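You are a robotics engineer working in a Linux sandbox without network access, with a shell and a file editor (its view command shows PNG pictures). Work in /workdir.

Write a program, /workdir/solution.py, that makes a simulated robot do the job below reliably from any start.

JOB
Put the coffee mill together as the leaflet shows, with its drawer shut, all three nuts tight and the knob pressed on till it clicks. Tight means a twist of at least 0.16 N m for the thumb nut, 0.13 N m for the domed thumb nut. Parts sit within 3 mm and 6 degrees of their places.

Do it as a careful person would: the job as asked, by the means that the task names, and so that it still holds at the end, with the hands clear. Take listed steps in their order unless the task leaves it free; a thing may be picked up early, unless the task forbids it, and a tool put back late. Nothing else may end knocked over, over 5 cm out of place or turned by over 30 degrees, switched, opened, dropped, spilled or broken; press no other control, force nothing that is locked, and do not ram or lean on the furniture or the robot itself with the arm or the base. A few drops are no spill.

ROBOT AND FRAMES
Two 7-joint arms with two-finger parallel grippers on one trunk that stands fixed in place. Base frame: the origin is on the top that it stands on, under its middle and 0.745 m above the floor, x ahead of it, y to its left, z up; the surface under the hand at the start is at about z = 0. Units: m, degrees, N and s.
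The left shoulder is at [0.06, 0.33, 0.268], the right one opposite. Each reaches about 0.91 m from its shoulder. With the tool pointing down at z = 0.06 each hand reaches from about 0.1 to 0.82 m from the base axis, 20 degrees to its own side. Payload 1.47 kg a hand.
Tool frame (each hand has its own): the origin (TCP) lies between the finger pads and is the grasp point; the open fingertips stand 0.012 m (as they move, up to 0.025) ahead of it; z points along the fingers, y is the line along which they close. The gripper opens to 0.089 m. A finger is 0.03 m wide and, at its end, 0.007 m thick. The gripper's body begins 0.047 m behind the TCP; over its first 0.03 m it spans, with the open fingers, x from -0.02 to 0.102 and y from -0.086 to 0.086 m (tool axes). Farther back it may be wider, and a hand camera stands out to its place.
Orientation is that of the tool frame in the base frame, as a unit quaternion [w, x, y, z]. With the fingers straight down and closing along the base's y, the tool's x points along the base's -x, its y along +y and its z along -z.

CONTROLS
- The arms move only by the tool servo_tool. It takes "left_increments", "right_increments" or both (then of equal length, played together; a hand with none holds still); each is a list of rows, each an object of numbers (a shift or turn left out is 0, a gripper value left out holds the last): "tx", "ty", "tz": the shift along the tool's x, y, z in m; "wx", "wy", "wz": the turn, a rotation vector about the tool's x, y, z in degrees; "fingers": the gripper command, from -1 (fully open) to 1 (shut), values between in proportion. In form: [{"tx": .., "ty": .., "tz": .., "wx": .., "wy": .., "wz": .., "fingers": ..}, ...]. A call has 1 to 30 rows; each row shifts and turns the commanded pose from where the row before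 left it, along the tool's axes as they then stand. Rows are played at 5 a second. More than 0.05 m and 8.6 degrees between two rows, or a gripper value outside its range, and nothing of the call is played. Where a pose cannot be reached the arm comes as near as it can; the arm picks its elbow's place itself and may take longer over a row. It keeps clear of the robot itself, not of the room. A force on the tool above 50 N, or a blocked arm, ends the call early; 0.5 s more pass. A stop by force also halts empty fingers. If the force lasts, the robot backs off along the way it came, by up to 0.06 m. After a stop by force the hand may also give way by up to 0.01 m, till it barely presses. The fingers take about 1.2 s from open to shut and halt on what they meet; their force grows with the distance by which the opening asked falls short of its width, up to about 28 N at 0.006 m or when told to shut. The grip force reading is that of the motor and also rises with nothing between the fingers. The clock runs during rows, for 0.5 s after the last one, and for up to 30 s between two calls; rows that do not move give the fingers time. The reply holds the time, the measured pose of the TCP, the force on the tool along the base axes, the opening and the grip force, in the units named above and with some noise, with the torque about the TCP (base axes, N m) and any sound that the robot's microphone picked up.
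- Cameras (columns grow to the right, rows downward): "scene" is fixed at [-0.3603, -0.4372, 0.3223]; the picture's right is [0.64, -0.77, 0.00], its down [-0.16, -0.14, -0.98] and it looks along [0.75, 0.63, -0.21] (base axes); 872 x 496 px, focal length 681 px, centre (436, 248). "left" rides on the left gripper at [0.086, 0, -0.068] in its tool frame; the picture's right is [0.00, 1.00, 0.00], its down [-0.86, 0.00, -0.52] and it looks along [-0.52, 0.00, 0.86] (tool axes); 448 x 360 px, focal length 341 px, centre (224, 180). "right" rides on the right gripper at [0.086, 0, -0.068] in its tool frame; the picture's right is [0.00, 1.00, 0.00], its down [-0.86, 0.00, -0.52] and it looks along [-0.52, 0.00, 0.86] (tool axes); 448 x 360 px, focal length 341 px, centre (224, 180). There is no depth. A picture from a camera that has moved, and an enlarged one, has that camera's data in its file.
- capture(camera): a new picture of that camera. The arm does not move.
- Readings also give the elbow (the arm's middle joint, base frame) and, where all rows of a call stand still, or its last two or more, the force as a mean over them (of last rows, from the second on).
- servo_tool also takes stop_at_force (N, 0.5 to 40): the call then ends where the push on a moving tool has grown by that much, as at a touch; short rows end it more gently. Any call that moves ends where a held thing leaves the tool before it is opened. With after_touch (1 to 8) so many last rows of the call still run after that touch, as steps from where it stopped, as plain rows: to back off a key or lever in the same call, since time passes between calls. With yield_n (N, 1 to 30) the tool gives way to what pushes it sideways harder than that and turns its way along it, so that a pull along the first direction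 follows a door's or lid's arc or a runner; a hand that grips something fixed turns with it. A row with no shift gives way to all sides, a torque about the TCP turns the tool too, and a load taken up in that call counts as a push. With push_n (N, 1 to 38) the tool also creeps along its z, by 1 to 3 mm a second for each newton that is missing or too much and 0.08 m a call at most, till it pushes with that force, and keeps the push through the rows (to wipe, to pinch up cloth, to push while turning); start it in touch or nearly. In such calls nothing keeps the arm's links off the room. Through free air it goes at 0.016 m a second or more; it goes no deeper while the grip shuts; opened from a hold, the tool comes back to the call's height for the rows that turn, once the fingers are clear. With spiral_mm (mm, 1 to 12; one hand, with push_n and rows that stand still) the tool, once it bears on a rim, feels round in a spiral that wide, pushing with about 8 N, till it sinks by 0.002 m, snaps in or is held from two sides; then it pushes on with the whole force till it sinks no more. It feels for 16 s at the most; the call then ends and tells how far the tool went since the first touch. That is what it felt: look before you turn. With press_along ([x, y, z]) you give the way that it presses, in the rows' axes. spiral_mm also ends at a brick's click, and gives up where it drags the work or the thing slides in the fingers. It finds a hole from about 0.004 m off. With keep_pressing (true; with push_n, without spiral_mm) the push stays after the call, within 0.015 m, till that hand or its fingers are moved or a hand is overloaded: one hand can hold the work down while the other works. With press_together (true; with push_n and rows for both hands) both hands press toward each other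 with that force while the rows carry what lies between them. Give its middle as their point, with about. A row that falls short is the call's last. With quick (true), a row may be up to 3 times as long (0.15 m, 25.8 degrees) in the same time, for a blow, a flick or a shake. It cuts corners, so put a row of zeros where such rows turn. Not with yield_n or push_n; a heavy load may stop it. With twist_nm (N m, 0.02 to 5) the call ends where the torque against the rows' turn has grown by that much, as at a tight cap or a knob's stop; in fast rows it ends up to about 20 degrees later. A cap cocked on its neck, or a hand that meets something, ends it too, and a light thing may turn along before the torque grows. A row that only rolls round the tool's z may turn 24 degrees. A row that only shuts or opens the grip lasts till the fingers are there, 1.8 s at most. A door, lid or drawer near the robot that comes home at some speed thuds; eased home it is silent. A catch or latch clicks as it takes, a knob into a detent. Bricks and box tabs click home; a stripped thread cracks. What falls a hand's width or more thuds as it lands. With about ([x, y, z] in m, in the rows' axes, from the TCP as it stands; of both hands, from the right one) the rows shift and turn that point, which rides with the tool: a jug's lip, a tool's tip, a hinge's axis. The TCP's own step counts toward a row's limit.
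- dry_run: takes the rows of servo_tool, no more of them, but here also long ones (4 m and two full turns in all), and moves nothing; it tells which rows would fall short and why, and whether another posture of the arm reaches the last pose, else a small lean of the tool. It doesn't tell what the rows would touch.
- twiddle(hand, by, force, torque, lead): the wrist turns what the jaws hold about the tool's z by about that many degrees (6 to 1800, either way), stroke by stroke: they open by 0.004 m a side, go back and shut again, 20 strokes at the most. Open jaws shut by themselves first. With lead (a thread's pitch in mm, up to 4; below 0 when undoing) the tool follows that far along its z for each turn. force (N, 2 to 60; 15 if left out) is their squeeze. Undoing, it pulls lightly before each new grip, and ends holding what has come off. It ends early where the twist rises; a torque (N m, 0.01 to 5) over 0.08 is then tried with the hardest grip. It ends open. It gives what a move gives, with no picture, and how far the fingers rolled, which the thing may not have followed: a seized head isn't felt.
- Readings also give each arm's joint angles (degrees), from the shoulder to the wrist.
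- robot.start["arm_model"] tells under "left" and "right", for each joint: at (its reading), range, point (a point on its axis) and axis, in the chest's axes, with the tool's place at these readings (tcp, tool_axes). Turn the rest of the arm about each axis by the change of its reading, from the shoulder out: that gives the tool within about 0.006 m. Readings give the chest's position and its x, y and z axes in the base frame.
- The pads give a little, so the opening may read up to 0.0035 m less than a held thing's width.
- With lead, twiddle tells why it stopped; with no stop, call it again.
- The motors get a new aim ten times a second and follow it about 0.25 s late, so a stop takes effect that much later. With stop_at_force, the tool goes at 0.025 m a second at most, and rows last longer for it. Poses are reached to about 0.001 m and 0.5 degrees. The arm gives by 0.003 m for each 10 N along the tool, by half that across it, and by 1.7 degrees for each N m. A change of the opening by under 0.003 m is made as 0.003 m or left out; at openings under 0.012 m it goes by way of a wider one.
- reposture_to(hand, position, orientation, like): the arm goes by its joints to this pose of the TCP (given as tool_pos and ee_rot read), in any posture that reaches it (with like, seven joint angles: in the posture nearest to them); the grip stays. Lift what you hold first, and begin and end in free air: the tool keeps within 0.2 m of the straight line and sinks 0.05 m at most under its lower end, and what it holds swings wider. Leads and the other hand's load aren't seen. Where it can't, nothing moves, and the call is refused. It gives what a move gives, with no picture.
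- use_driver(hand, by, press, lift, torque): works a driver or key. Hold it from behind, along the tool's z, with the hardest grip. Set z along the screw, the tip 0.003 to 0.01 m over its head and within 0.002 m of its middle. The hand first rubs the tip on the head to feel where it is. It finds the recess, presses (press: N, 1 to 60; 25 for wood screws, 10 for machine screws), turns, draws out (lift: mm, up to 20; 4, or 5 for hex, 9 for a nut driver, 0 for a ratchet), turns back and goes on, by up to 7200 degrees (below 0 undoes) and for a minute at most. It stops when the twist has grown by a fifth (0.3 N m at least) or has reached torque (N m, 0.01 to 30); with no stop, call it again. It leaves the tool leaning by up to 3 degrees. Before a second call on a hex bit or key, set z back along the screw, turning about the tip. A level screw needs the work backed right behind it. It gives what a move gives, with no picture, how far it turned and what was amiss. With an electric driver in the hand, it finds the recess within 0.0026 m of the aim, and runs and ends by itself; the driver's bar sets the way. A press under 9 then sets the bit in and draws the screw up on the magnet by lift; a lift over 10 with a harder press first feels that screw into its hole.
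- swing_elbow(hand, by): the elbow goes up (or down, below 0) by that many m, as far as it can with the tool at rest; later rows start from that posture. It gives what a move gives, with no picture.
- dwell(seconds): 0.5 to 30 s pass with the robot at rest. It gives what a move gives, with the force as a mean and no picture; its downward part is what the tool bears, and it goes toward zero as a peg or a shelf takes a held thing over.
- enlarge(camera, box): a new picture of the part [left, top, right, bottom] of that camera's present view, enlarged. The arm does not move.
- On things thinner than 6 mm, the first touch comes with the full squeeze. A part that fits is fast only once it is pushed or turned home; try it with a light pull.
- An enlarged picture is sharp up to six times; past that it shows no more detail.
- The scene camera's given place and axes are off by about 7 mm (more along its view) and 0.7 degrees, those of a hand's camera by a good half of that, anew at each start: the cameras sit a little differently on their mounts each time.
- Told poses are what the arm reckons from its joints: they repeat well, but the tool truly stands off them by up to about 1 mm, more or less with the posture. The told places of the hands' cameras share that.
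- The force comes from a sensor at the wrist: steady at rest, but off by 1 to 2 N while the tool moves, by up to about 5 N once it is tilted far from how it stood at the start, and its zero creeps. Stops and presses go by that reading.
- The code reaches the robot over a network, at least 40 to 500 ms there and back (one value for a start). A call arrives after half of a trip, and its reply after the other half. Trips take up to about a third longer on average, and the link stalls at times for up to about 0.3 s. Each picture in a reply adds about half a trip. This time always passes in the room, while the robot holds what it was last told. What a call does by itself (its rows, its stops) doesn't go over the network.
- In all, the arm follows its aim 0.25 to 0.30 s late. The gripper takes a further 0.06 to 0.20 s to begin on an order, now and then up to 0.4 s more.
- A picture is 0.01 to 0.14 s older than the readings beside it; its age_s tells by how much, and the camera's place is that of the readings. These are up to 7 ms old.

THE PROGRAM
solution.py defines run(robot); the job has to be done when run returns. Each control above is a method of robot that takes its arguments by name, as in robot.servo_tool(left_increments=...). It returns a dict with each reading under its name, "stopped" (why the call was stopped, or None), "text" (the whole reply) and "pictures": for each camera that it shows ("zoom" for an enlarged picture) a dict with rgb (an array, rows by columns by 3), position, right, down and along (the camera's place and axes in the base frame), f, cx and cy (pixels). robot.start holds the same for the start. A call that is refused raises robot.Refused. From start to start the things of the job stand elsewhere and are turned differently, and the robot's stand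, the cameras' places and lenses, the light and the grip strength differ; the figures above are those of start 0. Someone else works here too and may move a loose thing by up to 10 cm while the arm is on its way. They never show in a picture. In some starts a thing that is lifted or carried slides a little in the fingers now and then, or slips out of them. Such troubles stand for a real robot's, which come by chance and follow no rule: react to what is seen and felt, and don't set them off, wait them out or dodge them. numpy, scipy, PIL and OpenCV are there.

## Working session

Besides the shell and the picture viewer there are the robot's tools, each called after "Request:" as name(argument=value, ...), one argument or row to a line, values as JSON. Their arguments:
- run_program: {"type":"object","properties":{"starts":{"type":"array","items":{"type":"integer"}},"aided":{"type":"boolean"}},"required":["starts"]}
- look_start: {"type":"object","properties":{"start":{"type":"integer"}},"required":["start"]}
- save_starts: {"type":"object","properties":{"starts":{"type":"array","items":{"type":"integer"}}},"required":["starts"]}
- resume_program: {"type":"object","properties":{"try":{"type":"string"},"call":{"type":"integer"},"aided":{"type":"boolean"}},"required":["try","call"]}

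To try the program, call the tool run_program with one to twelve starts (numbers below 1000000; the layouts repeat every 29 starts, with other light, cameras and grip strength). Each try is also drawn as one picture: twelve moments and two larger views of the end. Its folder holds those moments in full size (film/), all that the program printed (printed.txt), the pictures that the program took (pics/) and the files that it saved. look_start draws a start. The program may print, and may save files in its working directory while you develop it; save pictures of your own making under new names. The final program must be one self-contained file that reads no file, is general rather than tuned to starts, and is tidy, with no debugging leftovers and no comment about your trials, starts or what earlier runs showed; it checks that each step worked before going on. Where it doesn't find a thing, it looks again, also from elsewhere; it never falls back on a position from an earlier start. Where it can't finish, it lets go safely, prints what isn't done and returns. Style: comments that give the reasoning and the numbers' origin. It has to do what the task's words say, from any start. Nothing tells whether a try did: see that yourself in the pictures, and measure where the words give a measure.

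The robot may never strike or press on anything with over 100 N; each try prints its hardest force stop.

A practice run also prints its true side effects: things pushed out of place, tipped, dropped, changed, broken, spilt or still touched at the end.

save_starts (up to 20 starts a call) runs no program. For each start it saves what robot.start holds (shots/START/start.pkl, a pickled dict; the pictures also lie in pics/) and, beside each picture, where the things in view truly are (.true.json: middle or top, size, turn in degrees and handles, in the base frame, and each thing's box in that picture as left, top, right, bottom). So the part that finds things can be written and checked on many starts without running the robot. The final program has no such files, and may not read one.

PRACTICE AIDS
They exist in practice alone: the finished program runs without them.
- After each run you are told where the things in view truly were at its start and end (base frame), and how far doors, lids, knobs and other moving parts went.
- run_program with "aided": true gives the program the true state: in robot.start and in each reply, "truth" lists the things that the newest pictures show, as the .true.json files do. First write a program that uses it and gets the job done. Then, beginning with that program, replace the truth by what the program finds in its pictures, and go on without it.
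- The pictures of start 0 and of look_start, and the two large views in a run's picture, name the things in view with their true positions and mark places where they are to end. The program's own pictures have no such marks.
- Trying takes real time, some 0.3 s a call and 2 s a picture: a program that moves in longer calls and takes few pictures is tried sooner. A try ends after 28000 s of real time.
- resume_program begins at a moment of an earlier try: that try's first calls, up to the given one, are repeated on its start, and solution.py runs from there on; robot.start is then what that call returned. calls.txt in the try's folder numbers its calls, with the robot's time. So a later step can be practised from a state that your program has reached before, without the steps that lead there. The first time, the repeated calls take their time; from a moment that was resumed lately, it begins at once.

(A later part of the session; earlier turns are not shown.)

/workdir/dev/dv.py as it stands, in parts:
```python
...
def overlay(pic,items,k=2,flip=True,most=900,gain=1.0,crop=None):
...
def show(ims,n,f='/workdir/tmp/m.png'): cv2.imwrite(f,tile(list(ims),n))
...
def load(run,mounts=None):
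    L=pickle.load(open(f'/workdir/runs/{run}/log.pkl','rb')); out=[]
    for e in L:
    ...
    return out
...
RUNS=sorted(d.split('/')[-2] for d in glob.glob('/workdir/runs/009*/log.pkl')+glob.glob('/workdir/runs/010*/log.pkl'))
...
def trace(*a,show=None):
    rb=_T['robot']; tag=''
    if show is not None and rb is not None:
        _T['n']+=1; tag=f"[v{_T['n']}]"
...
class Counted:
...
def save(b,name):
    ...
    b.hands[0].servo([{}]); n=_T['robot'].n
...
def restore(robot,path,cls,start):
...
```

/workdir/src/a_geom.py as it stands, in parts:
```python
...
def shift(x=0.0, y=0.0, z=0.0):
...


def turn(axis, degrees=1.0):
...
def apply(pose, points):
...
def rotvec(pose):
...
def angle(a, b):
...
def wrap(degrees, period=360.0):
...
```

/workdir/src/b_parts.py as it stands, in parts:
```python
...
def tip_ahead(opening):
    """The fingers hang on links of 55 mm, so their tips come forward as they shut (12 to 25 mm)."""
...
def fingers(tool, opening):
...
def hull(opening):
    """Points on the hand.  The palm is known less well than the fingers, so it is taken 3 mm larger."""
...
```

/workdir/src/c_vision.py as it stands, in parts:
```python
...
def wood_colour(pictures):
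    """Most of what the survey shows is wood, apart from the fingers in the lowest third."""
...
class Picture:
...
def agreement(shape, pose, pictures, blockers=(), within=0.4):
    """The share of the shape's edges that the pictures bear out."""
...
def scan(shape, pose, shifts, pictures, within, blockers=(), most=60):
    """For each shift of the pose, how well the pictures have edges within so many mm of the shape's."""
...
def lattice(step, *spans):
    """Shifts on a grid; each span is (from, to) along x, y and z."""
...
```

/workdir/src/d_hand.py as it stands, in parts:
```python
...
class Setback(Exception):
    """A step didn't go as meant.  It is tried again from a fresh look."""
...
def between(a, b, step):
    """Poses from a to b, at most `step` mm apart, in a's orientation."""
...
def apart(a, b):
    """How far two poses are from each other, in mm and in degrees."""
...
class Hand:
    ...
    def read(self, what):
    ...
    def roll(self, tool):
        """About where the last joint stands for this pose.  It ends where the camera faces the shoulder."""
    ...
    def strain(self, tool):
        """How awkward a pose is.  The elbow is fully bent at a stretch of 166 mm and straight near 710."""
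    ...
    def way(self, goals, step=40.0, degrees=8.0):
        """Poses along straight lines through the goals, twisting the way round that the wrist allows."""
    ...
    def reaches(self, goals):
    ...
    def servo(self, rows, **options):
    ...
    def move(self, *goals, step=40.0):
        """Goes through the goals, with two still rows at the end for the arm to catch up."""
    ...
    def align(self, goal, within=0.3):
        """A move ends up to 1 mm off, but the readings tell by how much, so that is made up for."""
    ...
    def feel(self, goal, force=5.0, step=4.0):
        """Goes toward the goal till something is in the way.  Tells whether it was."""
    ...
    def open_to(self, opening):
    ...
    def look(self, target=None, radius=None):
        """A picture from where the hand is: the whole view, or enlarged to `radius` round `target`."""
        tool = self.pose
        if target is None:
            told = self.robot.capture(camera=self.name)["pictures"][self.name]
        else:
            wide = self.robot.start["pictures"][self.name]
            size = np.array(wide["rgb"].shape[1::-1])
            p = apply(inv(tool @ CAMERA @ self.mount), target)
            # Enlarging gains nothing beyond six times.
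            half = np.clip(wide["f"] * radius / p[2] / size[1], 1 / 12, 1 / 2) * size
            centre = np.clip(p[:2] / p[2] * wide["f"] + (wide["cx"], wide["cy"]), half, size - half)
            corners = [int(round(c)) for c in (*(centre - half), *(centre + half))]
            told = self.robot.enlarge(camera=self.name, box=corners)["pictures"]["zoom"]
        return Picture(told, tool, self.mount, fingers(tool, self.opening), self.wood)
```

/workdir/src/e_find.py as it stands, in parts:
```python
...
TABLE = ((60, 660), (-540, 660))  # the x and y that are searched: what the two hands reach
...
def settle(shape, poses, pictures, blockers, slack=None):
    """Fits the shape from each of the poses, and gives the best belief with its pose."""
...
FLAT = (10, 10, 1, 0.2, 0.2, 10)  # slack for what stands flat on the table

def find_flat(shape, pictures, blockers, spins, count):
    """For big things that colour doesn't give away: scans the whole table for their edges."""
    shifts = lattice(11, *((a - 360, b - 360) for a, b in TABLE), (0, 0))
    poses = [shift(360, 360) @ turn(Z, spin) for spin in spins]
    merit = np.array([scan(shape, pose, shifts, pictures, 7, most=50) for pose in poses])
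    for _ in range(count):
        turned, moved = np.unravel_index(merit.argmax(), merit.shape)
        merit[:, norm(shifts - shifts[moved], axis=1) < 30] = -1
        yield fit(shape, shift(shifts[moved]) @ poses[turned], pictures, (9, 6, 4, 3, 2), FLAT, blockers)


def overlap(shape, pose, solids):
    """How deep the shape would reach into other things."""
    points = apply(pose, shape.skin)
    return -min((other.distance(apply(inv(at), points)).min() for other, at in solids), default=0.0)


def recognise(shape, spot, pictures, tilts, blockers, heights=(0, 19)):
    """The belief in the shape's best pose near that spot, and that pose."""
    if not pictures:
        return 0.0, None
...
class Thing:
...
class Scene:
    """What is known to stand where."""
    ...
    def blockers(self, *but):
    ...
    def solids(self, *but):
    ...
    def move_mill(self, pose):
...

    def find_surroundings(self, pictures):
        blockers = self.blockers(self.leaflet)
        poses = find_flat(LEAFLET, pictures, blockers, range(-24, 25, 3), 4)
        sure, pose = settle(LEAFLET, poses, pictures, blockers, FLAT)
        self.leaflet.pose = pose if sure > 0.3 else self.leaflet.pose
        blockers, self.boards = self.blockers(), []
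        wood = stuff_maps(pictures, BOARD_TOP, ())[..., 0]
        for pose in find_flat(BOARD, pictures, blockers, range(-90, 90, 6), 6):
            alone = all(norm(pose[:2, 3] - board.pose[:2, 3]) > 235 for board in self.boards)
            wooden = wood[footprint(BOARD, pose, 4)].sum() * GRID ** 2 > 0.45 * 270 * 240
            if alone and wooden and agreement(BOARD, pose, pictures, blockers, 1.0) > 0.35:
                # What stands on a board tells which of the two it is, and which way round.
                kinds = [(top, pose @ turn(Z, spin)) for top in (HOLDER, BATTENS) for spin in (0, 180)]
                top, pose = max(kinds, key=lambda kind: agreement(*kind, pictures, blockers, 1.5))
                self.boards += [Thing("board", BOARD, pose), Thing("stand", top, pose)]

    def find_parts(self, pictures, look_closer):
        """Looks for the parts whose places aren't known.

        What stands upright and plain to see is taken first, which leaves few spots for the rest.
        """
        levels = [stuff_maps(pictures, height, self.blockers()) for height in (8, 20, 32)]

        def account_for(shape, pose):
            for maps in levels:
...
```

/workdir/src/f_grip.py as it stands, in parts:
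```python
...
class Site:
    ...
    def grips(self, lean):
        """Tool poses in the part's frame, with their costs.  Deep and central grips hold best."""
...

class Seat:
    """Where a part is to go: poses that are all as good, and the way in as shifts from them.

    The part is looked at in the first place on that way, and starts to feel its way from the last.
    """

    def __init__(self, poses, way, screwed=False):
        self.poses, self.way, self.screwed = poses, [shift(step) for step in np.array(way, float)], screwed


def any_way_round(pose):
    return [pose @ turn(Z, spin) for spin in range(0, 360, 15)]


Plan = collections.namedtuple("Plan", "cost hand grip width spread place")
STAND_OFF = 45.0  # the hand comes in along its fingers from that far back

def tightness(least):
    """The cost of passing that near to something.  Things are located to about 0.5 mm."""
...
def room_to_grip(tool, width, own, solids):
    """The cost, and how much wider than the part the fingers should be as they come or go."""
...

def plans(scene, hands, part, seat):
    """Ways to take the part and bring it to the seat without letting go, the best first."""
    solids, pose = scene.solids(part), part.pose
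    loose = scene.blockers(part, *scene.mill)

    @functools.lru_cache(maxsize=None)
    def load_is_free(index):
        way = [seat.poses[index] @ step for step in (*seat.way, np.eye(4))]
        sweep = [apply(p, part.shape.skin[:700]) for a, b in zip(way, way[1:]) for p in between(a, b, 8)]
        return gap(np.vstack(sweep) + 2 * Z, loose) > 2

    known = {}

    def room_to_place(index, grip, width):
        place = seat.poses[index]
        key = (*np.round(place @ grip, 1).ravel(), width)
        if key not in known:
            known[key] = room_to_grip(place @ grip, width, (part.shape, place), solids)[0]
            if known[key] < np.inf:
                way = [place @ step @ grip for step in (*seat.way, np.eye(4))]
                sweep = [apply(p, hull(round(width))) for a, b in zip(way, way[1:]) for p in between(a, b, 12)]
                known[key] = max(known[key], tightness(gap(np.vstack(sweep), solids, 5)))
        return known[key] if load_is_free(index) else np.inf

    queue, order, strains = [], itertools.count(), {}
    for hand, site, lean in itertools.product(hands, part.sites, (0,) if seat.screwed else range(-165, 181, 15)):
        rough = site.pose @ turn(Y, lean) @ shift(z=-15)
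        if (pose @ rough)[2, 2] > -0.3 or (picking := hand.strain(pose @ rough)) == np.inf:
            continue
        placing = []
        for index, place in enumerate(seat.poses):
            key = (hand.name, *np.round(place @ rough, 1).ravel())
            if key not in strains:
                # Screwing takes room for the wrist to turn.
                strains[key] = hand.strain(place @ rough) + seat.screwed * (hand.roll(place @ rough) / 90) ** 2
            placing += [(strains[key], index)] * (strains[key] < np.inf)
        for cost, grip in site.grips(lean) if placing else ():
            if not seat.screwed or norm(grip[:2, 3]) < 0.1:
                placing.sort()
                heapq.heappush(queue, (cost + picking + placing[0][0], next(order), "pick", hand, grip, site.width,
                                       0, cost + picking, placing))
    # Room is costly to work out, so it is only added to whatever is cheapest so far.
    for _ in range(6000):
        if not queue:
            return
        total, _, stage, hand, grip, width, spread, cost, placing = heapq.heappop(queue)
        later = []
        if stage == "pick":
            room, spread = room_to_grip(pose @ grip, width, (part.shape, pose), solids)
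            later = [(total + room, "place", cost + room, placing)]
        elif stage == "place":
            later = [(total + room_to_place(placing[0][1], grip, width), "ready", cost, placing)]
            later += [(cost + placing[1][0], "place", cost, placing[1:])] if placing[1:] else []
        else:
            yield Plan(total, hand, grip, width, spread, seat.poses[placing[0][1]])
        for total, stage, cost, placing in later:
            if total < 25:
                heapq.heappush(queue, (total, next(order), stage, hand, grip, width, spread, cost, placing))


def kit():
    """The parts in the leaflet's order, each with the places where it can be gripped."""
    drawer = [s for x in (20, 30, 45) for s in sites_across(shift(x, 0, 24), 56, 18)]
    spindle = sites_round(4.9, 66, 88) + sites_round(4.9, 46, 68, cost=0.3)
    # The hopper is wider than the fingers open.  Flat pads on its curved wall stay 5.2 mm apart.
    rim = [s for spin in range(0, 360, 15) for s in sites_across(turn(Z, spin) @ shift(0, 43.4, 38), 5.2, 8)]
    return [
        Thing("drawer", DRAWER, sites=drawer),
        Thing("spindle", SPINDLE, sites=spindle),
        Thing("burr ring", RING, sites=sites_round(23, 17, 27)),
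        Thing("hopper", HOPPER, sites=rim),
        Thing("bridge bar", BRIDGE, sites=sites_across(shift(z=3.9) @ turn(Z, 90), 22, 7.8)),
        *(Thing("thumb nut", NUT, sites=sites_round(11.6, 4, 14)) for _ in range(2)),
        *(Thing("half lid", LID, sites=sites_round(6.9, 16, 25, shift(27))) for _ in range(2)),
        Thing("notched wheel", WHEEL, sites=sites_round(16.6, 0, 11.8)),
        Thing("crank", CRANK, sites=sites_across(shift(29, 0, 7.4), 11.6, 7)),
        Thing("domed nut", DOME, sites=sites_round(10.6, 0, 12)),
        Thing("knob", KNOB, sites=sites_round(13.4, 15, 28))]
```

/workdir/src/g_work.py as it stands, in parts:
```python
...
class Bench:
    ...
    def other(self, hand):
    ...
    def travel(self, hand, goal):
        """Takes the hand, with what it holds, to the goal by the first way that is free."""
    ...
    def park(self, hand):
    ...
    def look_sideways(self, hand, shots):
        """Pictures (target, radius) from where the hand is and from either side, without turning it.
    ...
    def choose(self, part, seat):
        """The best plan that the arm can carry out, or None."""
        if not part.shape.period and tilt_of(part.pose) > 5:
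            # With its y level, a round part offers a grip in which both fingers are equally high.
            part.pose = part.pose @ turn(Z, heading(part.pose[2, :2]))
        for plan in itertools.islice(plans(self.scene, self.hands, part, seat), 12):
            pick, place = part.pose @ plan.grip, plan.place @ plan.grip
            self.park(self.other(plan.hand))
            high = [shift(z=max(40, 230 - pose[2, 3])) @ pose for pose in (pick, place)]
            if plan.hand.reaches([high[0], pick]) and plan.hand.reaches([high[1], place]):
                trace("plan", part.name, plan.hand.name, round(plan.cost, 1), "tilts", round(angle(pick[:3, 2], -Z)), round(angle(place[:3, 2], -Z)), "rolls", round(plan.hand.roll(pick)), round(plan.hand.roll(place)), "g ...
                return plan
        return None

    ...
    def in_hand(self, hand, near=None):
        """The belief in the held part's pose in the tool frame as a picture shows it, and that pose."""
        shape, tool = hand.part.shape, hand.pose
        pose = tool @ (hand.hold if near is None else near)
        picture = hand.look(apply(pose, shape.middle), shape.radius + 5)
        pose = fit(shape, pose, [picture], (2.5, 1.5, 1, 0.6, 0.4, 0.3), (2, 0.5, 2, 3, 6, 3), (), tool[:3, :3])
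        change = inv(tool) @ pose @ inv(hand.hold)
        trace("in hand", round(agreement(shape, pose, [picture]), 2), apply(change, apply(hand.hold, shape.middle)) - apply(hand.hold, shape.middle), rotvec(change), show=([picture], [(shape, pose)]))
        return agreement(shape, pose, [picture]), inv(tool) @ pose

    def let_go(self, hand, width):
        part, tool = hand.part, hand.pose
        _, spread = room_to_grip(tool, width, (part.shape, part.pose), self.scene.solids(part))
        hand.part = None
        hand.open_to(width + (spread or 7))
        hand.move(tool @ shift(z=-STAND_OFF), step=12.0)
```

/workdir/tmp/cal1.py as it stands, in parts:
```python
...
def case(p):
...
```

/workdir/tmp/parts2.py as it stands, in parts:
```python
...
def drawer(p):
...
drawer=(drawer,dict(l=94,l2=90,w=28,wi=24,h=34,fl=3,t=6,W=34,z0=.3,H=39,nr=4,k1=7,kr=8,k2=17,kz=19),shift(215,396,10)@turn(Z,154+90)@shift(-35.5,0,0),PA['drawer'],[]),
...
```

```bash
cd /workdir; cat >> dev/dv.py <<'E'
def runpic(f,mount=np.eye(4),opening=FULL_OPEN,wood=None):
    j=json.load(open(f[:-4]+'.json')); j['rgb']=cv2.imread(f)[:,:,::-1].copy()
    p=Picture(j,None,mount,(),wood); p.tool=p.told@inv(CAMERA); p.blockers=fingers(p.tool,opening); p.file=f; return p
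def runsurvey(run,state='found'):
    st=pickle.load(open(f'/workdir/runs/{run}/state_{state}.pkl','rb')); P=[]
    for h in st['hands']:
        P+=[runpic(f,h['mount'],wood=h['wood']) for f in sorted(glob.glob(f'/workdir/runs/{run}/pics/*_{h["name"]}.png'))[1:9]]
    return P,st
E
cat > tmp/t2.py <<'E'
import sys; sys.path.insert(0,'/workdir/dev')
from dv import *
P,st=runsurvey('013_start7')
items=[(BOARD,shift(350,310)@turn(Z,-90)),(BOARD,shift(350,-130)@turn(Z,-90)),(LEAFLET,shift(536,223))]
for s,T in items+[(BOARD,st['boards'][0][1]),(BOARD,st['boards'][2][1]),(LEAFLET,st['leaflet'])]: print(T[:3,3],rotvec(T),agreement(s,T,P,[(CASE,st['case'])],1.0),agreement(s,T,P,[(CASE,st['case'])]))
show([overlay(p,items,1,flip=False) for p in P[4:]],4)
E
python3 tmp/t2.py
```

```text
[350. 310.   0.] [  0.   0. -90.] 0.05531648152276367 0.052680037631492524
[ 350. -130.    0.] [  0.   0. -90.] 0.043865666200081505 0.04002125134855766
[536. 223.   0.] [0. 0. 0.] 0.5705698466239261 0.4482752479352524
[313.91 311.24  -0.62] [  -0.02   -0.03 -179.82] 0.49829569300769344 0.4768448815549682
[346.81 548.75   0.62] [-0.06  0.   -0.03] 0.3982956659864786 0.39804256861031295
[536.17 351.13  -0.11] [ 0.01 -0.01  0.49] 0.677025223829774 0.6225808330923527
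```

View /workdir/tmp/m.png

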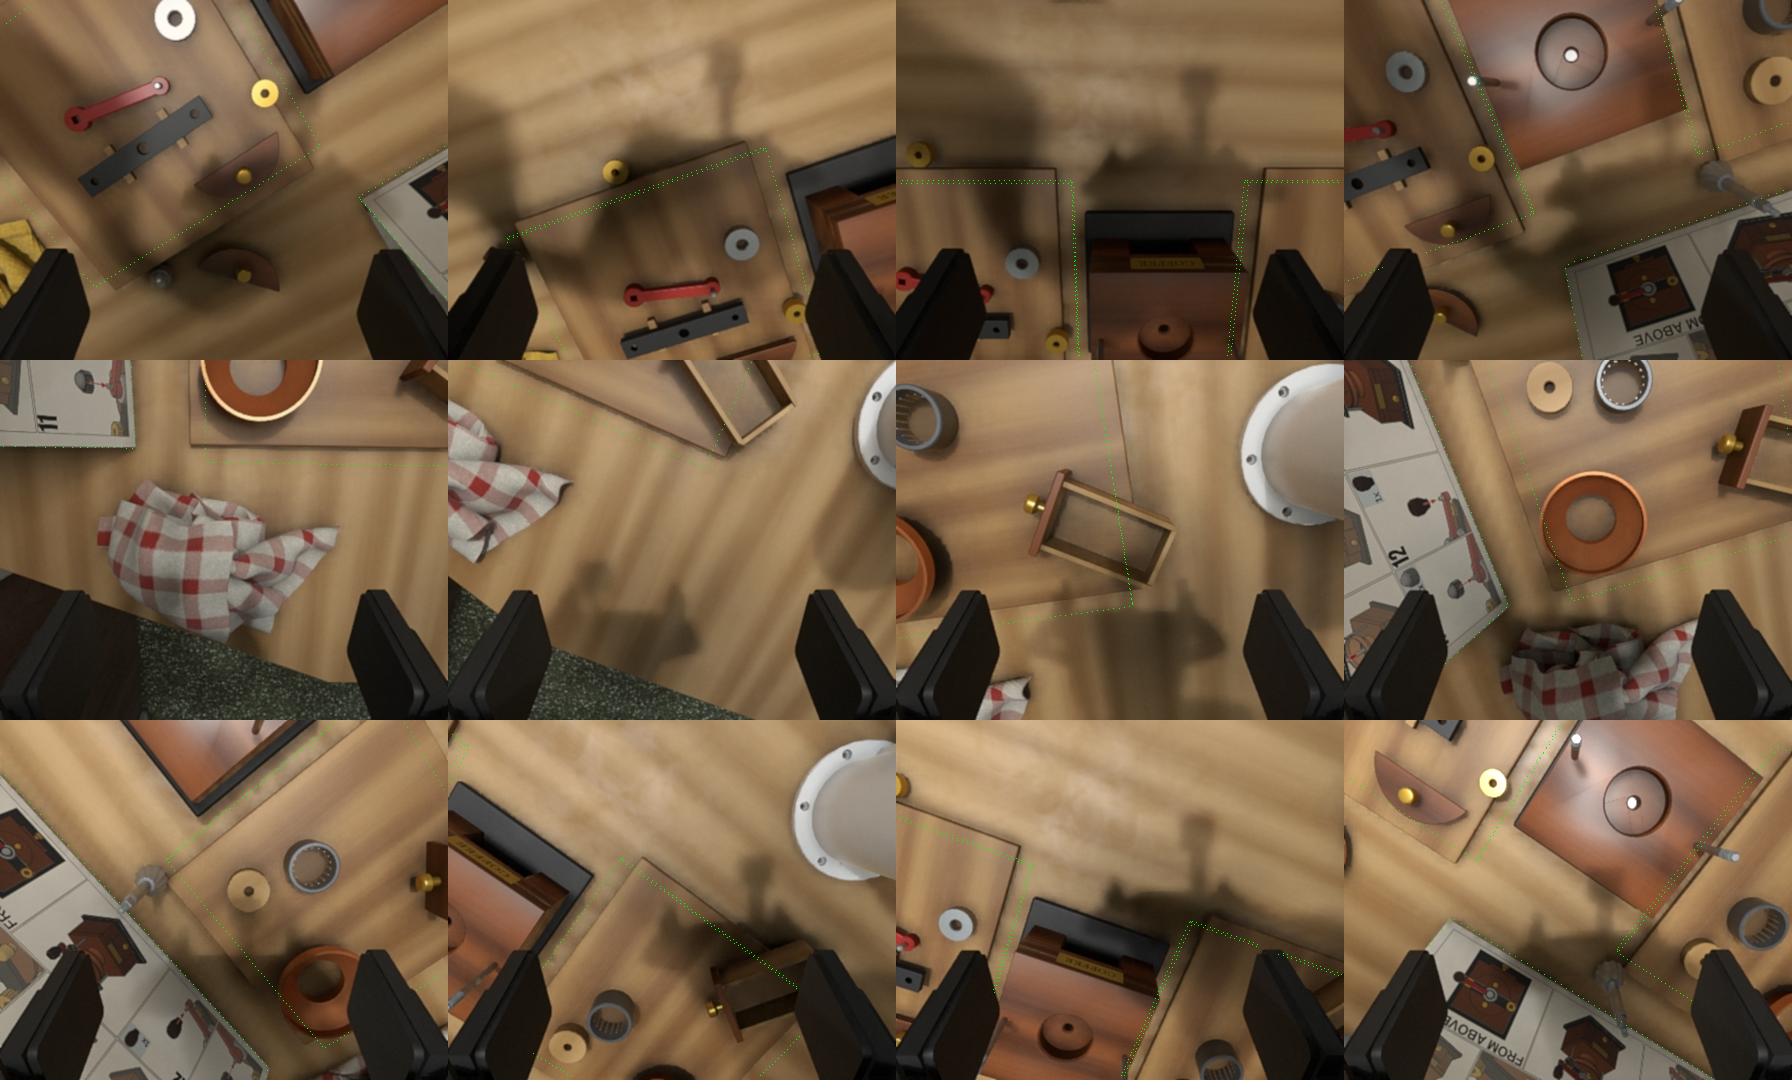

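```bash
cd /workdir; python3 - <<'E'
import re
s=open('src/e_find.py').read()
old=s[s.index('def find_flat('):s.index('def overlap(')]
new='''def find_flat(shape, pictures, blockers, spins, count):
    """For big things that colour doesn't give away: poses from a scan of the whole table, the best first."""
    shifts = lattice(11, *((a - 360, b - 360) for a, b in TABLE), (0, 0))
    poses = [shift(360, 360) @ turn(Z, spin) for spin in spins]
    merit = np.array([scan(shape, pose, shifts, pictures, 7, most=50) for pose in poses])
    found = []
    for _ in range(count):
        turned, moved = np.unravel_index(merit.argmax(), merit.shape)
        merit[:, norm(shifts - shifts[moved], axis=1) < 60] = -1
        pose = fit(shape, shift(shifts[moved]) @ poses[turned], pictures, (9, 6, 4), FLAT, blockers)
        # Long edges fit anywhere along their length, so it is slid both ways till the others fit too.
        for axis in (0, 1, 0):
            slides = np.outer(np.arange(-180, 181, 3), pose[:3, axis])
            pose = shift(slides[scan(shape, pose, slides, pictures, 3, blockers, 200).argmax()]) @ pose
        pose = fit(shape, pose, pictures, (5, 3, 2, 1.5), FLAT, blockers)
        found.append((agreement(shape, pose, pictures, blockers, 1.0), pose))
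    return sorted(found, key=lambda f: -f[0])


'''
s=s.replace(old,new)
old=s[s.index('    def find_surroundings('):s.index('    def find_parts(')]
new='''    def find_surroundings(self, pictures):
        sure, pose = find_flat(LEAFLET, pictures, self.blockers(self.leaflet), range(-24, 25, 3), 4)[0]
        self.leaflet.pose = pose if sure > 0.3 else self.leaflet.pose
        blockers, self.boards, tops = self.blockers(), [], [HOLDER, BATTENS]
        for sure, pose in find_flat(BOARD, pictures, blockers, range(-90, 90, 6), 6):
            trace("board", round(sure, 2), pose[:2, 3])
            if tops and sure > 0.35 and all(norm(pose[:2, 3] - board.pose[:2, 3]) > 235 for board in self.boards):
                # What stands on a board tells which of the two it is, and which way round.
                kinds = [(top, pose @ turn(Z, spin)) for top in tops for spin in (0, 180)]
                top, pose = max(kinds, key=lambda kind: agreement(*kind, pictures, blockers, 1.5))
                tops.remove(top)
                self.boards += [Thing("board", BOARD, pose), Thing("stand", top, pose)]

'''
s=s.replace(old,new)
open('src/e_find.py','w').write(s)
E
cat > tmp/fd.py <<'E'
import os; os.environ['OMP_NUM_THREADS']=os.environ['OPENBLAS_NUM_THREADS']='1'
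import sys; sys.path.insert(0,'/workdir/dev')
from dv import *
MM=pickle.load(open('tmp/mounts.pkl','rb'));CC=pickle.load(open('tmp/cases.pkl','rb')); LL=pickle.load(open('tmp/labels.pkl','rb'))
def survey(r):
    if r not in MM:
        P,st=runsurvey(r); return P,st['case']
    P=[p for p in load(r,MM[r]) if p.name=='survey']
    for h in('left','right'):
        Q=[p for p in P if p.key==h]; w=wood_colour(Q)
        for p in Q: p.wood=w
    return P,CC[r]
def scene(): return Scene(kit(),[np.array([60,-330,268.]),np.array([60,330,268.])])
if __name__=='__main__':
  for r in (RUNS+['013_start7'])[int(sys.argv[1])::2]:
    sc=scene(); P,sc.case.pose=survey(r); t0=time.time(); sc.find_surroundings(P)
    print(r[4:],sc.leaflet.pose[:2,3].round(),[(*b.pose[:2,3].round().astype(int).tolist(),round(rotvec(b.pose)[2]),b.shape is HOLDER) for b in sc.boards[1::2]],f'{time.time()-t0:.0f}s')
E
(python3 tmp/fd.py 0 > tmp/o0.txt & python3 tmp/fd.py 1 > tmp/o1.txt; wait); cat tmp/o0.txt tmp/o1.txt | awk '/^ board/{printf "%s ",$2;next}{print}'
```

```text
0.72 0.6 0.53 0.53 0.49 0.32 start0 [485. 310.] [(300, 411, 0, True), (303, -30, 0, False)] 9s
0.7 0.65 0.49 0.43 0.37 0.36 start1 [473. 109.] [(301, -180, 0, False), (286, 261, -3, True)] 9s
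0.65 0.51 0.51 0.41 0.38 0.34 start19 [534. 237.] [(351, 312, 0, True), (335, -113, -90, False)] 8s
0.76 0.71 0.71 0.69 0.61 0.42 start25 [529. 216.] [(351, -132, 0, False), (350, 310, 0, True)] 8s
0.7 0.7 0.7 0.69 0.5 0.38 start27 [534. 209.] [(350, 310, 0, True), (350, -132, 0, False)] 9s
0.75 0.67 0.67 0.44 0.39 0.38 start7 [537. 222.] [(351, -130, 0, False), (350, 311, 0, True)] 9s
0.77 0.64 0.64 0.48 0.44 0.32 start2 [534. 210.] [(351, -131, 0, False), (349, 310, 0, True)] 9s
0.77 0.64 0.43 0.4 0.4 0.4 start14 [518. 214.] [(351, -131, 0, False), (350, 311, 0, True)] 8s
0.72 0.72 0.72 0.68 0.47 0.41 start23 [533. 209.] [(350, -131, 0, False), (350, 310, 0, True)] 8s
0.77 0.6 0.51 0.41 0.35 0.28 start26 [533. 210.] [(350, -130, 0, False), (349, 312, 0, True)] 8s
0.71 0.7 0.7 0.66 0.4 0.39 start9 [522. 109.] [(351, 311, 0, True), (350, -131, 0, False)] 8s
```

```bash
cd /workdir; python3 - <<'E'
s=open('src/e_find.py').read()
s=s.replace("""        merit[:, norm(shifts - shifts[moved], axis=1) < 60] = -1
""","""        alike = np.abs(wrap(np.subtract(spins, spins[turned]), 180)) < 40
        merit[np.ix_(alike, norm(shifts - shifts[moved], axis=1) < 100)] = -1
""").replace("range(-90, 90, 6), 6)","range(-90, 90, 6), 10)")
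open('src/e_find.py','w').write(s)
E
(python3 tmp/fd.py 0 > tmp/o0.txt & python3 tmp/fd.py 1 > tmp/o1.txt; wait); cat tmp/o0.txt tmp/o1.txt | awk '/^ board/{printf "%s ",$2;next}{print}'
```

```text
0.72 0.6 0.53 0.52 0.51 0.49 0.46 0.42 0.37 0.32 start0 [485. 310.] [(300, 411, 0, True), (303, -30, 0, False)] 11s
0.7 0.65 0.48 0.47 0.44 0.43 0.41 0.37 0.36 0.28 start1 [476. 110.] [(301, -180, 0, False), (286, 261, -3, True)] 10s
0.78 0.65 0.51 0.51 0.51 0.38 0.36 0.34 0.33 0.27 start19 [534. 237.] [(350, -129, 0, False), (351, 312, 0, True)] 10s
0.76 0.71 0.69 0.65 0.61 0.5 0.42 0.42 0.37 0.27 start25 [529. 216.] [(351, -132, 0, False), (350, 310, 0, True)] 9s
0.7 0.69 0.54 0.52 0.5 0.5 0.39 0.38 0.37 0.24 start27 [534. 209.] [(350, 310, 0, True), (350, -132, 0, False)] 9s
0.75 0.67 0.67 0.51 0.44 0.4 0.39 0.38 0.35 0.34 start7 [537. 222.] [(351, -130, 0, False), (350, 311, 0, True)] 9s
0.77 0.64 0.48 0.47 0.45 0.45 0.44 0.42 0.32 0.27 start2 [534. 210.] [(351, -131, 0, False), (349, 310, 0, True)] 10s
0.77 0.64 0.57 0.54 0.48 0.43 0.43 0.4 0.4 0.4 start14 [518. 214.] [(351, -131, 0, False), (350, 311, 0, True)] 9s
0.72 0.72 0.72 0.68 0.49 0.47 0.44 0.43 0.41 0.3 start23 [533. 209.] [(350, -131, 0, False), (350, 310, 0, True)] 10s
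0.77 0.6 0.59 0.54 0.51 0.45 0.43 0.41 0.28 0.27 start26 [533. 210.] [(350, -130, 0, False), (349, 312, 0, True)] 10s
0.7 0.66 0.54 0.44 0.4 0.4 0.39 0.38 0.3 0.27 start9 [522. 109.] [(350, 311, 0, True), (350, -131, 0, False)] 9s
```

```bash
cd /workdir; python3 - <<'E'
s=open('src/e_find.py').read()
s=s.replace("""            trace("board", round(sure, 2), pose[:2, 3])\n""","")
open('src/e_find.py','w').write(s)

s=open('src/f_grip.py').read()
old=s[s.index('class Seat:'):s.index('def any_way_round')]
new='''class Seat:
    """Where a part is to go: poses on a base that are all as good, and the way in as shifts from them.

    The base is looked at from the first place on that way.
    """

    def __init__(self, base, places, way, screwed=False):
        self.base, self.places, self.screwed = base, places, screwed
        self.way = [shift(step) for step in np.array(way, float)]

    def pose(self, index, step=np.eye(4)):
        place = self.places[index]
        return self.base.pose @ step @ place


'''
s=s.replace(old,new)
s=s.replace('''"cost hand grip width spread place"''','''"cost hand grip width spread index"''')
s=s.replace("""        way = [seat.poses[index] @ step for step in (*seat.way, np.eye(4))]
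""","""        way = [seat.pose(index, step) for step in (*seat.way, np.eye(4))]
""")
s=s.replace("""        place = seat.poses[index]
        key =""","""        place = places[index]
        key =""")
s=s.replace("""way = [place @ step @ grip for step in (*seat.way, np.eye(4))]""","""way = [seat.pose(index, step) @ grip for step in (*seat.way, np.eye(4))]""")
s=s.replace("""    loose = scene.blockers(part, *scene.mill)
""","""    loose = scene.blockers(part, *scene.mill)
    places = [seat.pose(index) for index in range(len(seat.places))]
""")
s=s.replace("enumerate(seat.poses)","enumerate(places)").replace("spread, seat.poses[placing[0][1]])","spread, placing[0][1])")
open('src/f_grip.py','w').write(s)

s=open('src/g_work.py').read()
s=s.replace("plan.place @ plan.grip","seat.pose(plan.index) @ plan.grip")
s=s.replace("""        picture = hand.look(apply(pose, shape.middle), shape.radius + 5)
""","""        picture = hand.look(apply(pose, shape.middle), shape.radius + 5)
        picture.blockers = fingers(tool, hand.opening)
""")
s=s[:s.index("    def let_go(")]+'''    def check_hold(self, hand):
        """Makes sure that the part is still held, and allows for any slide in the fingers."""
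        part = hand.part
        sure, seen = self.in_hand(hand, hand.first_seen)
        if hand.opening < 0.5 * hand.gripped:
            hand.part = part.pose = None
            raise Setback(f"the {part.name} slipped out")

    def measure_mill(self, hand, base, focus, radius):
        """Fits the case anew from where the hand is, and then what the part goes on in enlarged pictures."""
        scene = self.scene
        wide, close = self.look_sideways(hand, [(apply(scene.case.pose, CASE_TOP * Z), 110), (focus, radius)])
        before = apply(inv(base.pose), focus)
        blockers = scene.blockers(scene.case, hand.part)
        scene.move_mill(fit(CASE, scene.case.pose, wide, (4, 3, 2, 1.2, 0.8, 0.6), (5, 5, 2, 0.1, 0.1, 3), blockers))
        trace("case", round(agreement(CASE, scene.case.pose, wide, blockers), 2), apply(base.pose, before) - focus, show=(wide, [(CASE, scene.case.pose)]))
        focus = apply(base.pose, before)
        blockers = scene.blockers(base, hand.part)
        pose = fit(base.shape, base.pose, close, (1.5, 1, 0.6, 0.4), (1, 1, 1, 0.01, 0.01, 0.01), blockers)
        trace("base", round(agreement(base.shape, pose, close, blockers), 2), apply(pose, before) - focus, show=(close, [(base.shape, pose)]))
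        scene.move_mill(pose @ inv(base.pose) @ scene.case.pose)

    def lower(self, hand, seat, index):
        """Brings the held part in along the seat's way.  Tells how far short of the seat it stopped."""
        def tool(step):
            return seat.pose(index, step) @ inv(hand.hold)

        part = hand.part
        self.travel(hand, tool(seat.way[0]))
        self.check_hold(hand)
        if seat.base in self.scene.mill:
            self.measure_mill(hand, seat.base, seat.pose(index)[:3, 3], part.shape.radius + 12)
            self.check_hold(hand)
        for step in seat.way:
            if apart(hand.pose, tool(step))[0] > 5 and hand.feel(tool(step), 4.0):
                break
            hand.align(tool(step))
        else:
            hand.feel(tool(shift(z=-3)), 4.0, 2.0)
        short = (inv(seat.base.pose) @ part.pose @ inv(seat.places[index]))[:3, 3]
        hand.servo([{}, {}, {}])
        trace("lowered", part.pose[:3, 3] - seat.pose(index)[:3, 3], hand.read("wrist_force"))
        return norm(part.pose[:3, 3] - seat.pose(index)[:3, 3])

    def let_go(self, hand, width):
        part, tool = hand.part, hand.pose
        _, spread = room_to_grip(tool, width, (part.shape, part.pose), self.scene.solids(part))
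        hand.part = None
        hand.open_to(width + (spread or 7))
        hand.move(tool @ shift(z=-STAND_OFF), step=12.0)
'''
open('src/g_work.py','w').write(s)

s=open('src/d_hand.py').read()
s=s.replace("""        return Picture(told, tool, self.mount, fingers(tool, self.opening), self.wood)""","""        load = [(self.part.shape, self.part.pose)] if self.part else []
        return Picture(told, tool, self.mount, fingers(tool, self.opening) + load, self.wood)""")
open('src/d_hand.py','w').write(s)
E
cat > src/h_job.py <<'E'
# ---------------------------------------------------------------------------------------------
# The job.
# ---------------------------------------------------------------------------------------------
class Job(Bench):
    def named(self, name):
        return [part for part in self.scene.parts if part.name == name]

    def seat_for(self, part):
        case, name = self.scene.case, part.name
        spindle, ring, crank = (self.named(n)[0] for n in ("spindle", "burr ring", "crank"))
        if name == "drawer":
            return Seat(case, [shift(-CASE_HALF - 48.5, 0, PLINTH_TOP)], [(-53, 0, 1.2), (0, 0, 1.2)])
        if name == "spindle":
            return Seat(case, any_way_round(shift(z=52.6)), [(0, 0, 45), (0, 0, 17)])
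        if name == "burr ring":
            return Seat(case, any_way_round(shift(z=66.3)), [(0, 0, 108), (0, 0, 28)])
        if name == "hopper":
            return Seat(case, any_way_round(shift(z=80)), [(0, 0, 95), (0, 0, 18)])
        if name == "bridge bar":
            return Seat(case, [shift(z=122) @ turn(Z, spin) for spin in (0, 180)], [(0, 0, 55), (0, 0, 23)])
E
cat > tmp/patch.py <<'E'
import sys; sys.path.insert(0,'/workdir/tmp')
from fd import *
sc=scene(); P,st=runsurvey('013_start7'); sc.case.pose=st['case']; sc.find_surroundings(P)
st['leaflet']=sc.leaflet.pose; st['boards']=[([k for k in('BOARD','HOLDER','BATTENS') if globals()[k] is t.shape][0],t.pose) for t in sc.boards]
pickle.dump(st,open('runs/013_start7/state_found.pkl','wb'))
E
python3 tmp/patch.py
cat > tmp/pl.py <<'E'
import os; os.environ['OMP_NUM_THREADS']=os.environ['OPENBLAS_NUM_THREADS']='1'
import sys; sys.path.insert(0,'/workdir/dev')
from dv import *
class R: start={}
b=restore(R(),'runs/013_start7/state_found.pkl',Job,7)
for p in b.scene.parts[:5]:
    t0=time.time(); seat=b.seat_for(p)
    for pl in itertools.islice(plans(b.scene,b.hands,p,seat),3):
        pick,place=p.pose@pl.grip,seat.pose(pl.index)@pl.grip
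        print(p.name,pl.hand.name,round(pl.cost,1),'tilts',round(angle(pick[:3,2],-Z)),round(angle(place[:3,2],-Z)),'rolls',round(pl.hand.roll(pick)),round(pl.hand.roll(place)),pl.grip[:3,3],pl.spread,f'{time.time()-t0:.1f}s')
    p.pose=seat.pose(0); p.fitted=True
E
python3 tmp/pl.py
```

```text
drawer left 0.6 tilts 15 15 rolls -29 -119 [23.06  0.   35.76] 14 0.7s
drawer left 0.7 tilts 15 15 rolls -30 -120 [24.1   0.   31.89] 14 0.7s
drawer left 0.7 tilts 15 15 rolls -29 -119 [22.41  0.   38.17] 14 0.7s
spindle left 0.0 tilts 0 0 rolls -105 -80 [-0.  -0.  81.8] 14 1.4s
spindle left 0.0 tilts 0 0 rolls -90 -65 [-0.  -0.  81.8] 14 1.4s
spindle left 0.0 tilts 0 0 rolls -75 -50 [-0.  -0.  81.8] 14 1.4s
hopper left 1.1 tilts 0 0 rolls 35 3 [-30.69  30.69  57.58] 14 4.4s
hopper left 1.1 tilts 0 0 rolls 68 3 [-41.92  11.23  57.58] 14 4.4s
hopper left 1.1 tilts 0 0 rolls -39 3 [21.7  37.59 57.58] 14 4.4s
bridge bar right 0.2 tilts 1 0 rolls 57 35 [ 0.    0.   22.31] 14 0.7s
bridge bar left 0.2 tilts 1 0 rolls -35 -50 [-0.   -0.   22.31] 14 0.7s
bridge bar right 0.4 tilts 1 0 rolls -123 35 [-0.   -0.   22.31] 14 0.8s
```

```bash
cd /workdir; cat > tmp/t3.py <<'E'
import sys; sys.path.insert(0,'/workdir/dev')
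from dv import *
class R: start={}
b=restore(R(),'runs/013_start7/state_found.pkl',Job,7)
P=b.scene.parts
for p in P[:2]: p.pose=b.seat_for(p).pose(0); p.fitted=True
p=P[2]; seat=b.seat_for(p); solids=[(t.shape,t.pose) for t in b.scene.mill]
site=p.sites[0]
for lean in (-45,-30,-15,15,30,45):
    G=sorted(site.grips(lean),key=lambda g:g[0])
    best=None
    for c,g in G:
        for i in range(0,12):
            T=seat.pose(i)@g
            r=[gap(apply(T,hull(48)),[s],9) for s in solids[::2]]+[gap(apply(T,hull(48)),[(RING,seat.pose(i))],9)]
            rr=room_to_grip(T,46,(RING,seat.pose(i)),solids)
            if best is None or (rr[0]+c,-min(r))<best[0]: best=((rr[0]+c,-min(r)),i,np.round(r,1),g[:3,3],rr)
    print(lean,len(G),best)
E
python3 tmp/t3.py
```

```text
-45 35 ((np.float64(2.4358231163246664), np.float64(-0.9959949603405924)), 0, array([2.7, 9. , 1. ]), array([-6.82,  0.  , 42.96]), (np.float64(0.5344625721069796), 14))
-30 35 ((np.float64(2.2768466675822845), np.float64(-1.0147094196082733)), 0, array([3.2, 3. , 1. ]), array([-1.16,  0.  , 44.01]), (np.float64(0.3754861233645974), 14))
-15 35 ((np.float64(inf), np.float64(-0.19660679753327726)), 6, array([1.3, 0.2, 1. ]), array([ 5.35,  0.  , 40.66]), (inf, 0))
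15 35 ((np.float64(inf), np.float64(-0.006883975033048273)), 3, array([0. , 0.7, 1. ]), array([10.88,  0.  , 39.42]), (inf, 0))
30 35 ((np.float64(inf), np.float64(-0.13747133087697305)), 0, array([1.2, 0.1, 1. ]), array([ 4.62,  0.  , 42.01]), (inf, 0))
45 35 ((np.float64(2.4358231163246664), np.float64(-0.995994960340596)), 0, array([2.7, 9. , 1. ]), array([ 6.82,  0.  , 42.96]), (np.float64(0.5344625721069796), 14))
```

```bash
cd /workdir; cat >> tmp/t3.py <<'E'
import dv
calls=[]
orig=dv.room_to_grip
def spy(tool,width,own,solids):
    r=orig(tool,width,own,solids); calls.append((norm(own[1][:3,3]-p.pose[:3,3])<1,r[0]<np.inf)); return r
dv.room_to_grip=spy
t0=time.time(); print(next(plans(b.scene,b.hands,p,seat),None),time.time()-t0, collections.Counter(calls))
E
python3 tmp/t3.py | tail -3
```

```text
30 35 ((np.float64(inf), np.float64(-0.13747133087697305)), 0, array([1.2, 0.1, 1. ]), array([ 4.62,  0.  , 42.01]), (inf, 0))
45 35 ((np.float64(2.4358231163246664), np.float64(-0.995994960340596)), 0, array([2.7, 9. , 1. ]), array([ 6.82,  0.  , 42.96]), (np.float64(0.5344625721069796), 14))
None 5.706829071044922 Counter({(np.False_, False): 616, (np.True_, np.True_): 587, (np.True_, False): 172})
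```

```bash
cd /workdir; python3 - <<'E'
s=open('src/f_grip.py').read()
old=s[s.index('def plans('):s.index('def kit(')]
new='''def plans(scene, hands, part, seat):
    """Ways to take the part and bring it to the seat without letting go, the best first."""
    solids, loose, pose = scene.solids(part), scene.blockers(part, *scene.mill), part.pose
    places = [seat.pose(index) for index in range(len(seat.places))]

    def sweep(index, grip, points, step):
        way = [seat.pose(index, at) @ grip for at in (*seat.way, np.eye(4))]
        return np.vstack([apply(p, points) for a, b in zip(way, way[1:]) for p in between(a, b, step)])

    @functools.cache
    def load_is_free(index):
        return gap(sweep(index, np.eye(4), part.shape.skin[:700], 8) + 2 * Z, loose) > 2

    # A round part gives the same tool pose in many ways; those share a number, and all that is worked out for it.
    numbers, strains, picking_room, placing_room = {}, {}, {}, {}
    queue, order = [], itertools.count()
    for hand, site, lean in itertools.product(hands, part.sites, (0,) if seat.screwed else range(-165, 181, 15)):
        rough = site.pose @ turn(Y, lean) @ shift(z=-15)
        if (pose @ rough)[2, 2] > -0.3 or (strain := hand.strain(pose @ rough)) == np.inf:
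            continue
        placing = []
        for index, place in enumerate(places):
            tool = place @ rough
            number = numbers.setdefault((lean, site.band, (np.round(tool, 2) + 0).tobytes()), len(numbers))
            if (hand, number) not in strains:
                # Screwing takes room for the wrist to turn.
                strains[hand, number] = hand.strain(tool) + seat.screwed * (hand.roll(tool) / 90) ** 2
            placing += [(strain + strains[hand, number], number, index)] * (strains[hand, number] < np.inf)
        placing.sort()
        for kind, (cost, grip) in enumerate(site.grips(lean) if placing else ()):
            if not seat.screwed or norm(grip[:2, 3]) < 0.1:
                heapq.heappush(queue, (cost + placing[0][0], next(order), (hand, site, lean, kind, cost, grip, placing)))
    # Room is costly to work out, so it is only added to whatever is cheapest so far.
    while queue and queue[0][0] < 16 and len(picking_room) + len(placing_room) < 9000:
        total, _, entry = heapq.heappop(queue)
        if isinstance(entry, Plan):
            yield entry
            continue
        hand, site, lean, kind, cost, grip, ((_, number, index), *others) = entry
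        here, there = (site, lean, kind), (number, kind)
        if picking_room.get(here, (0,))[0] == np.inf:
            continue
        if others:
            heapq.heappush(queue, (cost + others[0][0], next(order), (*entry[:-1], others)))
        if there not in placing_room:
            room = room_to_grip(places[index] @ grip, site.width, (part.shape, places[index]), solids)[0]
            if room < np.inf:
                room = max(room, tightness(gap(sweep(index, grip, hull(round(site.width)), 12), solids, 5)))
            placing_room[there] = room
        if placing_room[there] < np.inf and load_is_free(index):
            if here not in picking_room:
                picking_room[here] = room_to_grip(pose @ grip, site.width, (part.shape, pose), solids)
            room, spread = picking_room[here]
            total += room + placing_room[there]
            heapq.heappush(queue, (total, next(order), Plan(total, hand, grip, site.width, spread, index)))


'''
s=s.replace(old,new)
open('src/f_grip.py','w').write(s)
E
python3 --version; python3 tmp/pl.py
```

```text
Python 3.13.15
drawer left 0.6 tilts 15 15 rolls -29 -119 [23.06  0.   35.76] 14 0.7s
drawer left 0.7 tilts 15 15 rolls -30 -120 [24.1   0.   31.89] 14 0.7s
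drawer left 0.7 tilts 15 15 rolls -29 -119 [22.41  0.   38.17] 14 0.7s
spindle left 0.0 tilts 0 0 rolls -105 -95 [-0.  -0.  81.8] 14 1.3s
spindle left 0.0 tilts 0 0 rolls -90 -95 [-0.  -0.  81.8] 14 1.3s
spindle left 0.0 tilts 0 0 rolls -75 -95 [-0.  -0.  81.8] 14 1.3s
burr ring left 3.4 tilts 30 30 rolls 95 30 [-0.3   1.12 44.01] 14 8.0s
burr ring left 3.4 tilts 30 30 rolls 54 30 [ 0.58  1.   44.01] 14 8.0s
burr ring left 3.4 tilts 30 30 rolls 20 30 [ 1.12  0.3  44.01] 14 8.0s
hopper left 1.1 tilts 0 0 rolls -61 -62 [-37.59 -21.7   57.58] 14 5.8s
hopper left 1.1 tilts 0 0 rolls 73 -62 [ 41.92 -11.23  57.58] 14 5.8s
hopper left 1.1 tilts 0 0 rolls -61 -79 [-37.59 -21.7   57.58] 14 5.8s
bridge bar right 0.2 tilts 1 0 rolls 57 35 [ 0.    0.   22.31] 14 1.0s
bridge bar left 0.2 tilts 1 0 rolls -35 -50 [-0.   -0.   22.31] 14 1.0s
bridge bar right 0.4 tilts 1 0 rolls -123 35 [-0.   -0.   22.31] 14 1.4s
```

```bash
cd /workdir; cat >> src/h_job.py <<'E'

    def free_hand_for(self, ways, opening, touched, hands=None):
        """Of several ways (each a list of tool poses) for an empty hand, the best with the hand for it."""
        solids, points = self.scene.solids(*touched), hull(round(opening))
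        options = []
        for way in ways:
            sweep = np.vstack([apply(p, points) for a, b in zip(way, way[1:]) for p in between(a, b, 10)])
            room = tightness(gap(sweep, solids, 5))
            options += [(room + max(map(hand.strain, way)), hand, way) for hand in hands or self.hands]
        for cost, hand, way in sorted(options, key=lambda option: option[0])[:8]:
            if cost < np.inf and hand.reaches([shift(z=120) @ way[0], *way]):
                return hand, way
        raise Setback(f"no hand can get at the {touched[0].name}")

    def shut_drawer(self, drawer):
        """Pushes on the drawer's knob with the edge of the shut fingers."""
        case = self.scene.case
        out = -CASE_HALF - (inv(case.pose) @ drawer.pose)[0, 3]
        knob = case.pose @ shift(-CASE_HALF - 23.7, 0, PLINTH_TOP + 20.5)
        ways = []
        for lean, spin in itertools.product((0, -15, -30), (0, 180)):
            tool = knob @ turn(Y, lean) @ shift(-16) @ turn(Z, spin) @ DOWN @ shift(z=(-3 if lean else 8) - tip_ahead(0))
            ways.append([shift(along * case.pose[:3, 0]) @ tool for along in (-out - 10, 1.5)])
        hand, (start, end) = self.free_hand_for(ways, 0, [drawer])
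        self.park(self.other(hand))
        hand.open_to(0)
        self.travel(hand, start)
        hand.feel(end, 10.0)
        hand.servo([{}, {}, {}])
        trace("pushed", hand.name, hand.pose[:3, 3] - end[:3, 3], hand.read("wrist_force"))
        drawer.pose = case.pose @ shift(-CASE_HALF, 0, PLINTH_TOP)
        hand.move(shift(-8 * case.pose[:3, 0]) @ hand.pose, step=8.0)
        hand.move(shift(-25 * case.pose[:3, 0] + 70 * Z) @ hand.pose)
        hand.open_to(FULL_OPEN)
        return hand

    def inspect(self, hand, part, due):
        """How far a part is from where it is due in the mill, as the pictures show it, in mm and degrees."""
        scene = self.scene
        wide, close = self.look_sideways(hand, [(apply(scene.case.pose, CASE_TOP * Z), 110), (part.middle, part.shape.radius + 10)])
        scene.move_mill(fit(CASE, scene.case.pose, wide, (4, 3, 2, 1.2, 0.8, 0.6), (5, 5, 2, 0.1, 0.1, 3), scene.blockers(scene.case)))
        blockers = scene.blockers(part)
        sure, pose = settle(part.shape, [part.pose], close, blockers, (3, 3, 3, 4, 4, 4))
        off = inv(scene.case.pose @ due) @ pose
        trace("inspect", part.name, round(sure, 2), off[:3, 3], rotvec(off), show=(close, [(part.shape, pose)]))
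E
cat > solution.py <<'E'
import os; os.environ['OMP_NUM_THREADS']=os.environ['OPENBLAS_NUM_THREADS']='1'
import sys; sys.path.insert(0,'/workdir/dev')
from dv import *
def run(robot):
    robot=Counted(robot); t0=time.time()
    b=restore(robot,'/workdir/runs/013_start7/state_found.pkl',Job,7)
    for i,part in enumerate(b.scene.parts[:5]):
        seat=b.seat_for(part); plan=b.choose(part,seat); b.pick(part,plan); hand=plan.hand
        short=b.lower(hand,seat,plan.index)
        if short>2.5: save(b,'stuck'); return
        b.let_go(hand,plan.width); part.fitted=True; due=seat.places[plan.index]
        if i==0: hand=b.shut_drawer(part); due=shift(-64,0,10)
        b.inspect(hand,part,due)
        save(b,f's{i}'); print('real',time.time()-t0)
E
```

```text
(no output)
```

Request:
resume_program(
  try="013_start7",
  call=187,
  aided=true,
)

```text
start 7: the program crashed; ended at 278 s after 12 calls; force stops 0; side effects: none; picture: runs/014_start7/film.png
truly, at the start (base frame, m): mill case middle [0.34, 0.09, 0.071], turned -90.0 degrees; grounds drawer middle [0.248, 0.364, 0.03], turned 59.0 degrees; burr spindle middle [0.493, 0.181, 0.056], turned 179.0 degrees; burr ring middle [0.366, 0.261, 0.024], turned -124.0 degrees; copper hopper middle [0.425, 0.365, 0.031], turned -90.0 degrees; bridge bar middle [0.38, -0.13, 0.022], turned -90.0 degrees; half lid middle [0.451, -0.068, 0.024], turned -90.0 degrees; half lid middle [0.533, -0.121, 0.014], turned 39.0 degrees; notched wheel middle [0.308, -0.045, 0.016], turned -90.0 degrees; mill crank middle [0.335, -0.127, 0.022], turned 78.0 degrees; thumb nut middle [0.399, -0.015, 0.017], turned -62.0 degrees; thumb nut middle [0.201, -0.135, 0.007], turned -46.0 degrees; crank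 knob middle [0.248, -0.275, 0.014], turned -143.0 degrees; domed thumb nut middle [0.498, -0.201, 0.01], turned 137.0 degrees; crank board middle [0.35, -0.13, 0.009], turned -90.0 degrees; mill leaflet middle [0.633, 0.223, 0.133], turned -90.0 degrees
truly, at the end (base frame, m): mill case middle [0.34, 0.09, 0.071], turned -90.0 degrees; grounds drawer middle [0.248, 0.364, 0.03], turned 59.0 degrees; burr spindle middle [0.493, 0.181, 0.056], turned 179.0 degrees; burr ring middle [0.366, 0.261, 0.024], turned -124.0 degrees; copper hopper middle [0.425, 0.365, 0.031], turned -90.0 degrees; bridge bar middle [0.38, -0.13, 0.022], turned -90.0 degrees; half lid middle [0.451, -0.068, 0.024], turned -90.0 degrees; half lid middle [0.533, -0.121, 0.014], turned 39.0 degrees; notched wheel middle [0.308, -0.045, 0.016], turned -90.0 degrees; mill crank middle [0.335, -0.127, 0.022], turned 78.0 degrees; thumb nut middle [0.399, -0.015, 0.017], turned -62.0 degrees; thumb nut middle [0.201, -0.135, 0.007], turned -46.0 degrees; crank knob middle [0.248, -0.275, 0.014], turned -143.0 degrees; hopper board middle [0.35, 0.31, 0.013], turned -90.0 degrees; red-checked towel middle [0.47, 0.536, 0.026], its own corners [[0.455, 0.516, 0.001], [0.572, 0.499, 0.007], [0.446, 0.493, 0.049], [0.338, 0.504, 0.009]], 16% lying open; yellow t-shirt middle [0.443, -0.378, 0.032], its own corners (two of the hem, then the upper outer ends) [[0.364, -0.383, 0.001], [0.436, -0.375, 0.001], [0.492, -0.477, 0.001], [0.388, -0.302, 0.001]], the middle of its top edge [0.527, -0.401, 0.005], 20% lying open
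#2 plan drawer left 0.6 tilts 15 15 rolls -29 -119 grip [23.1  0.  35.8] 14 
#12 before pick 0.4 [ 0.7 -1.1  1. ] 0.0 [v1]
Traceback (most recent call last):
  File "solution.py", line 8, in run
    seat=b.seat_for(part); plan=b.choose(part,seat); b.pick(part,plan); hand=plan.hand
                                                     ~~~~~~^^^^^^^^^^^
  File "/workdir/src/g_work.py", line 195, in pick
    raise Setback(f"the {part.name} isn't where it was")
dv.Setback: the drawer isn't where it was
```

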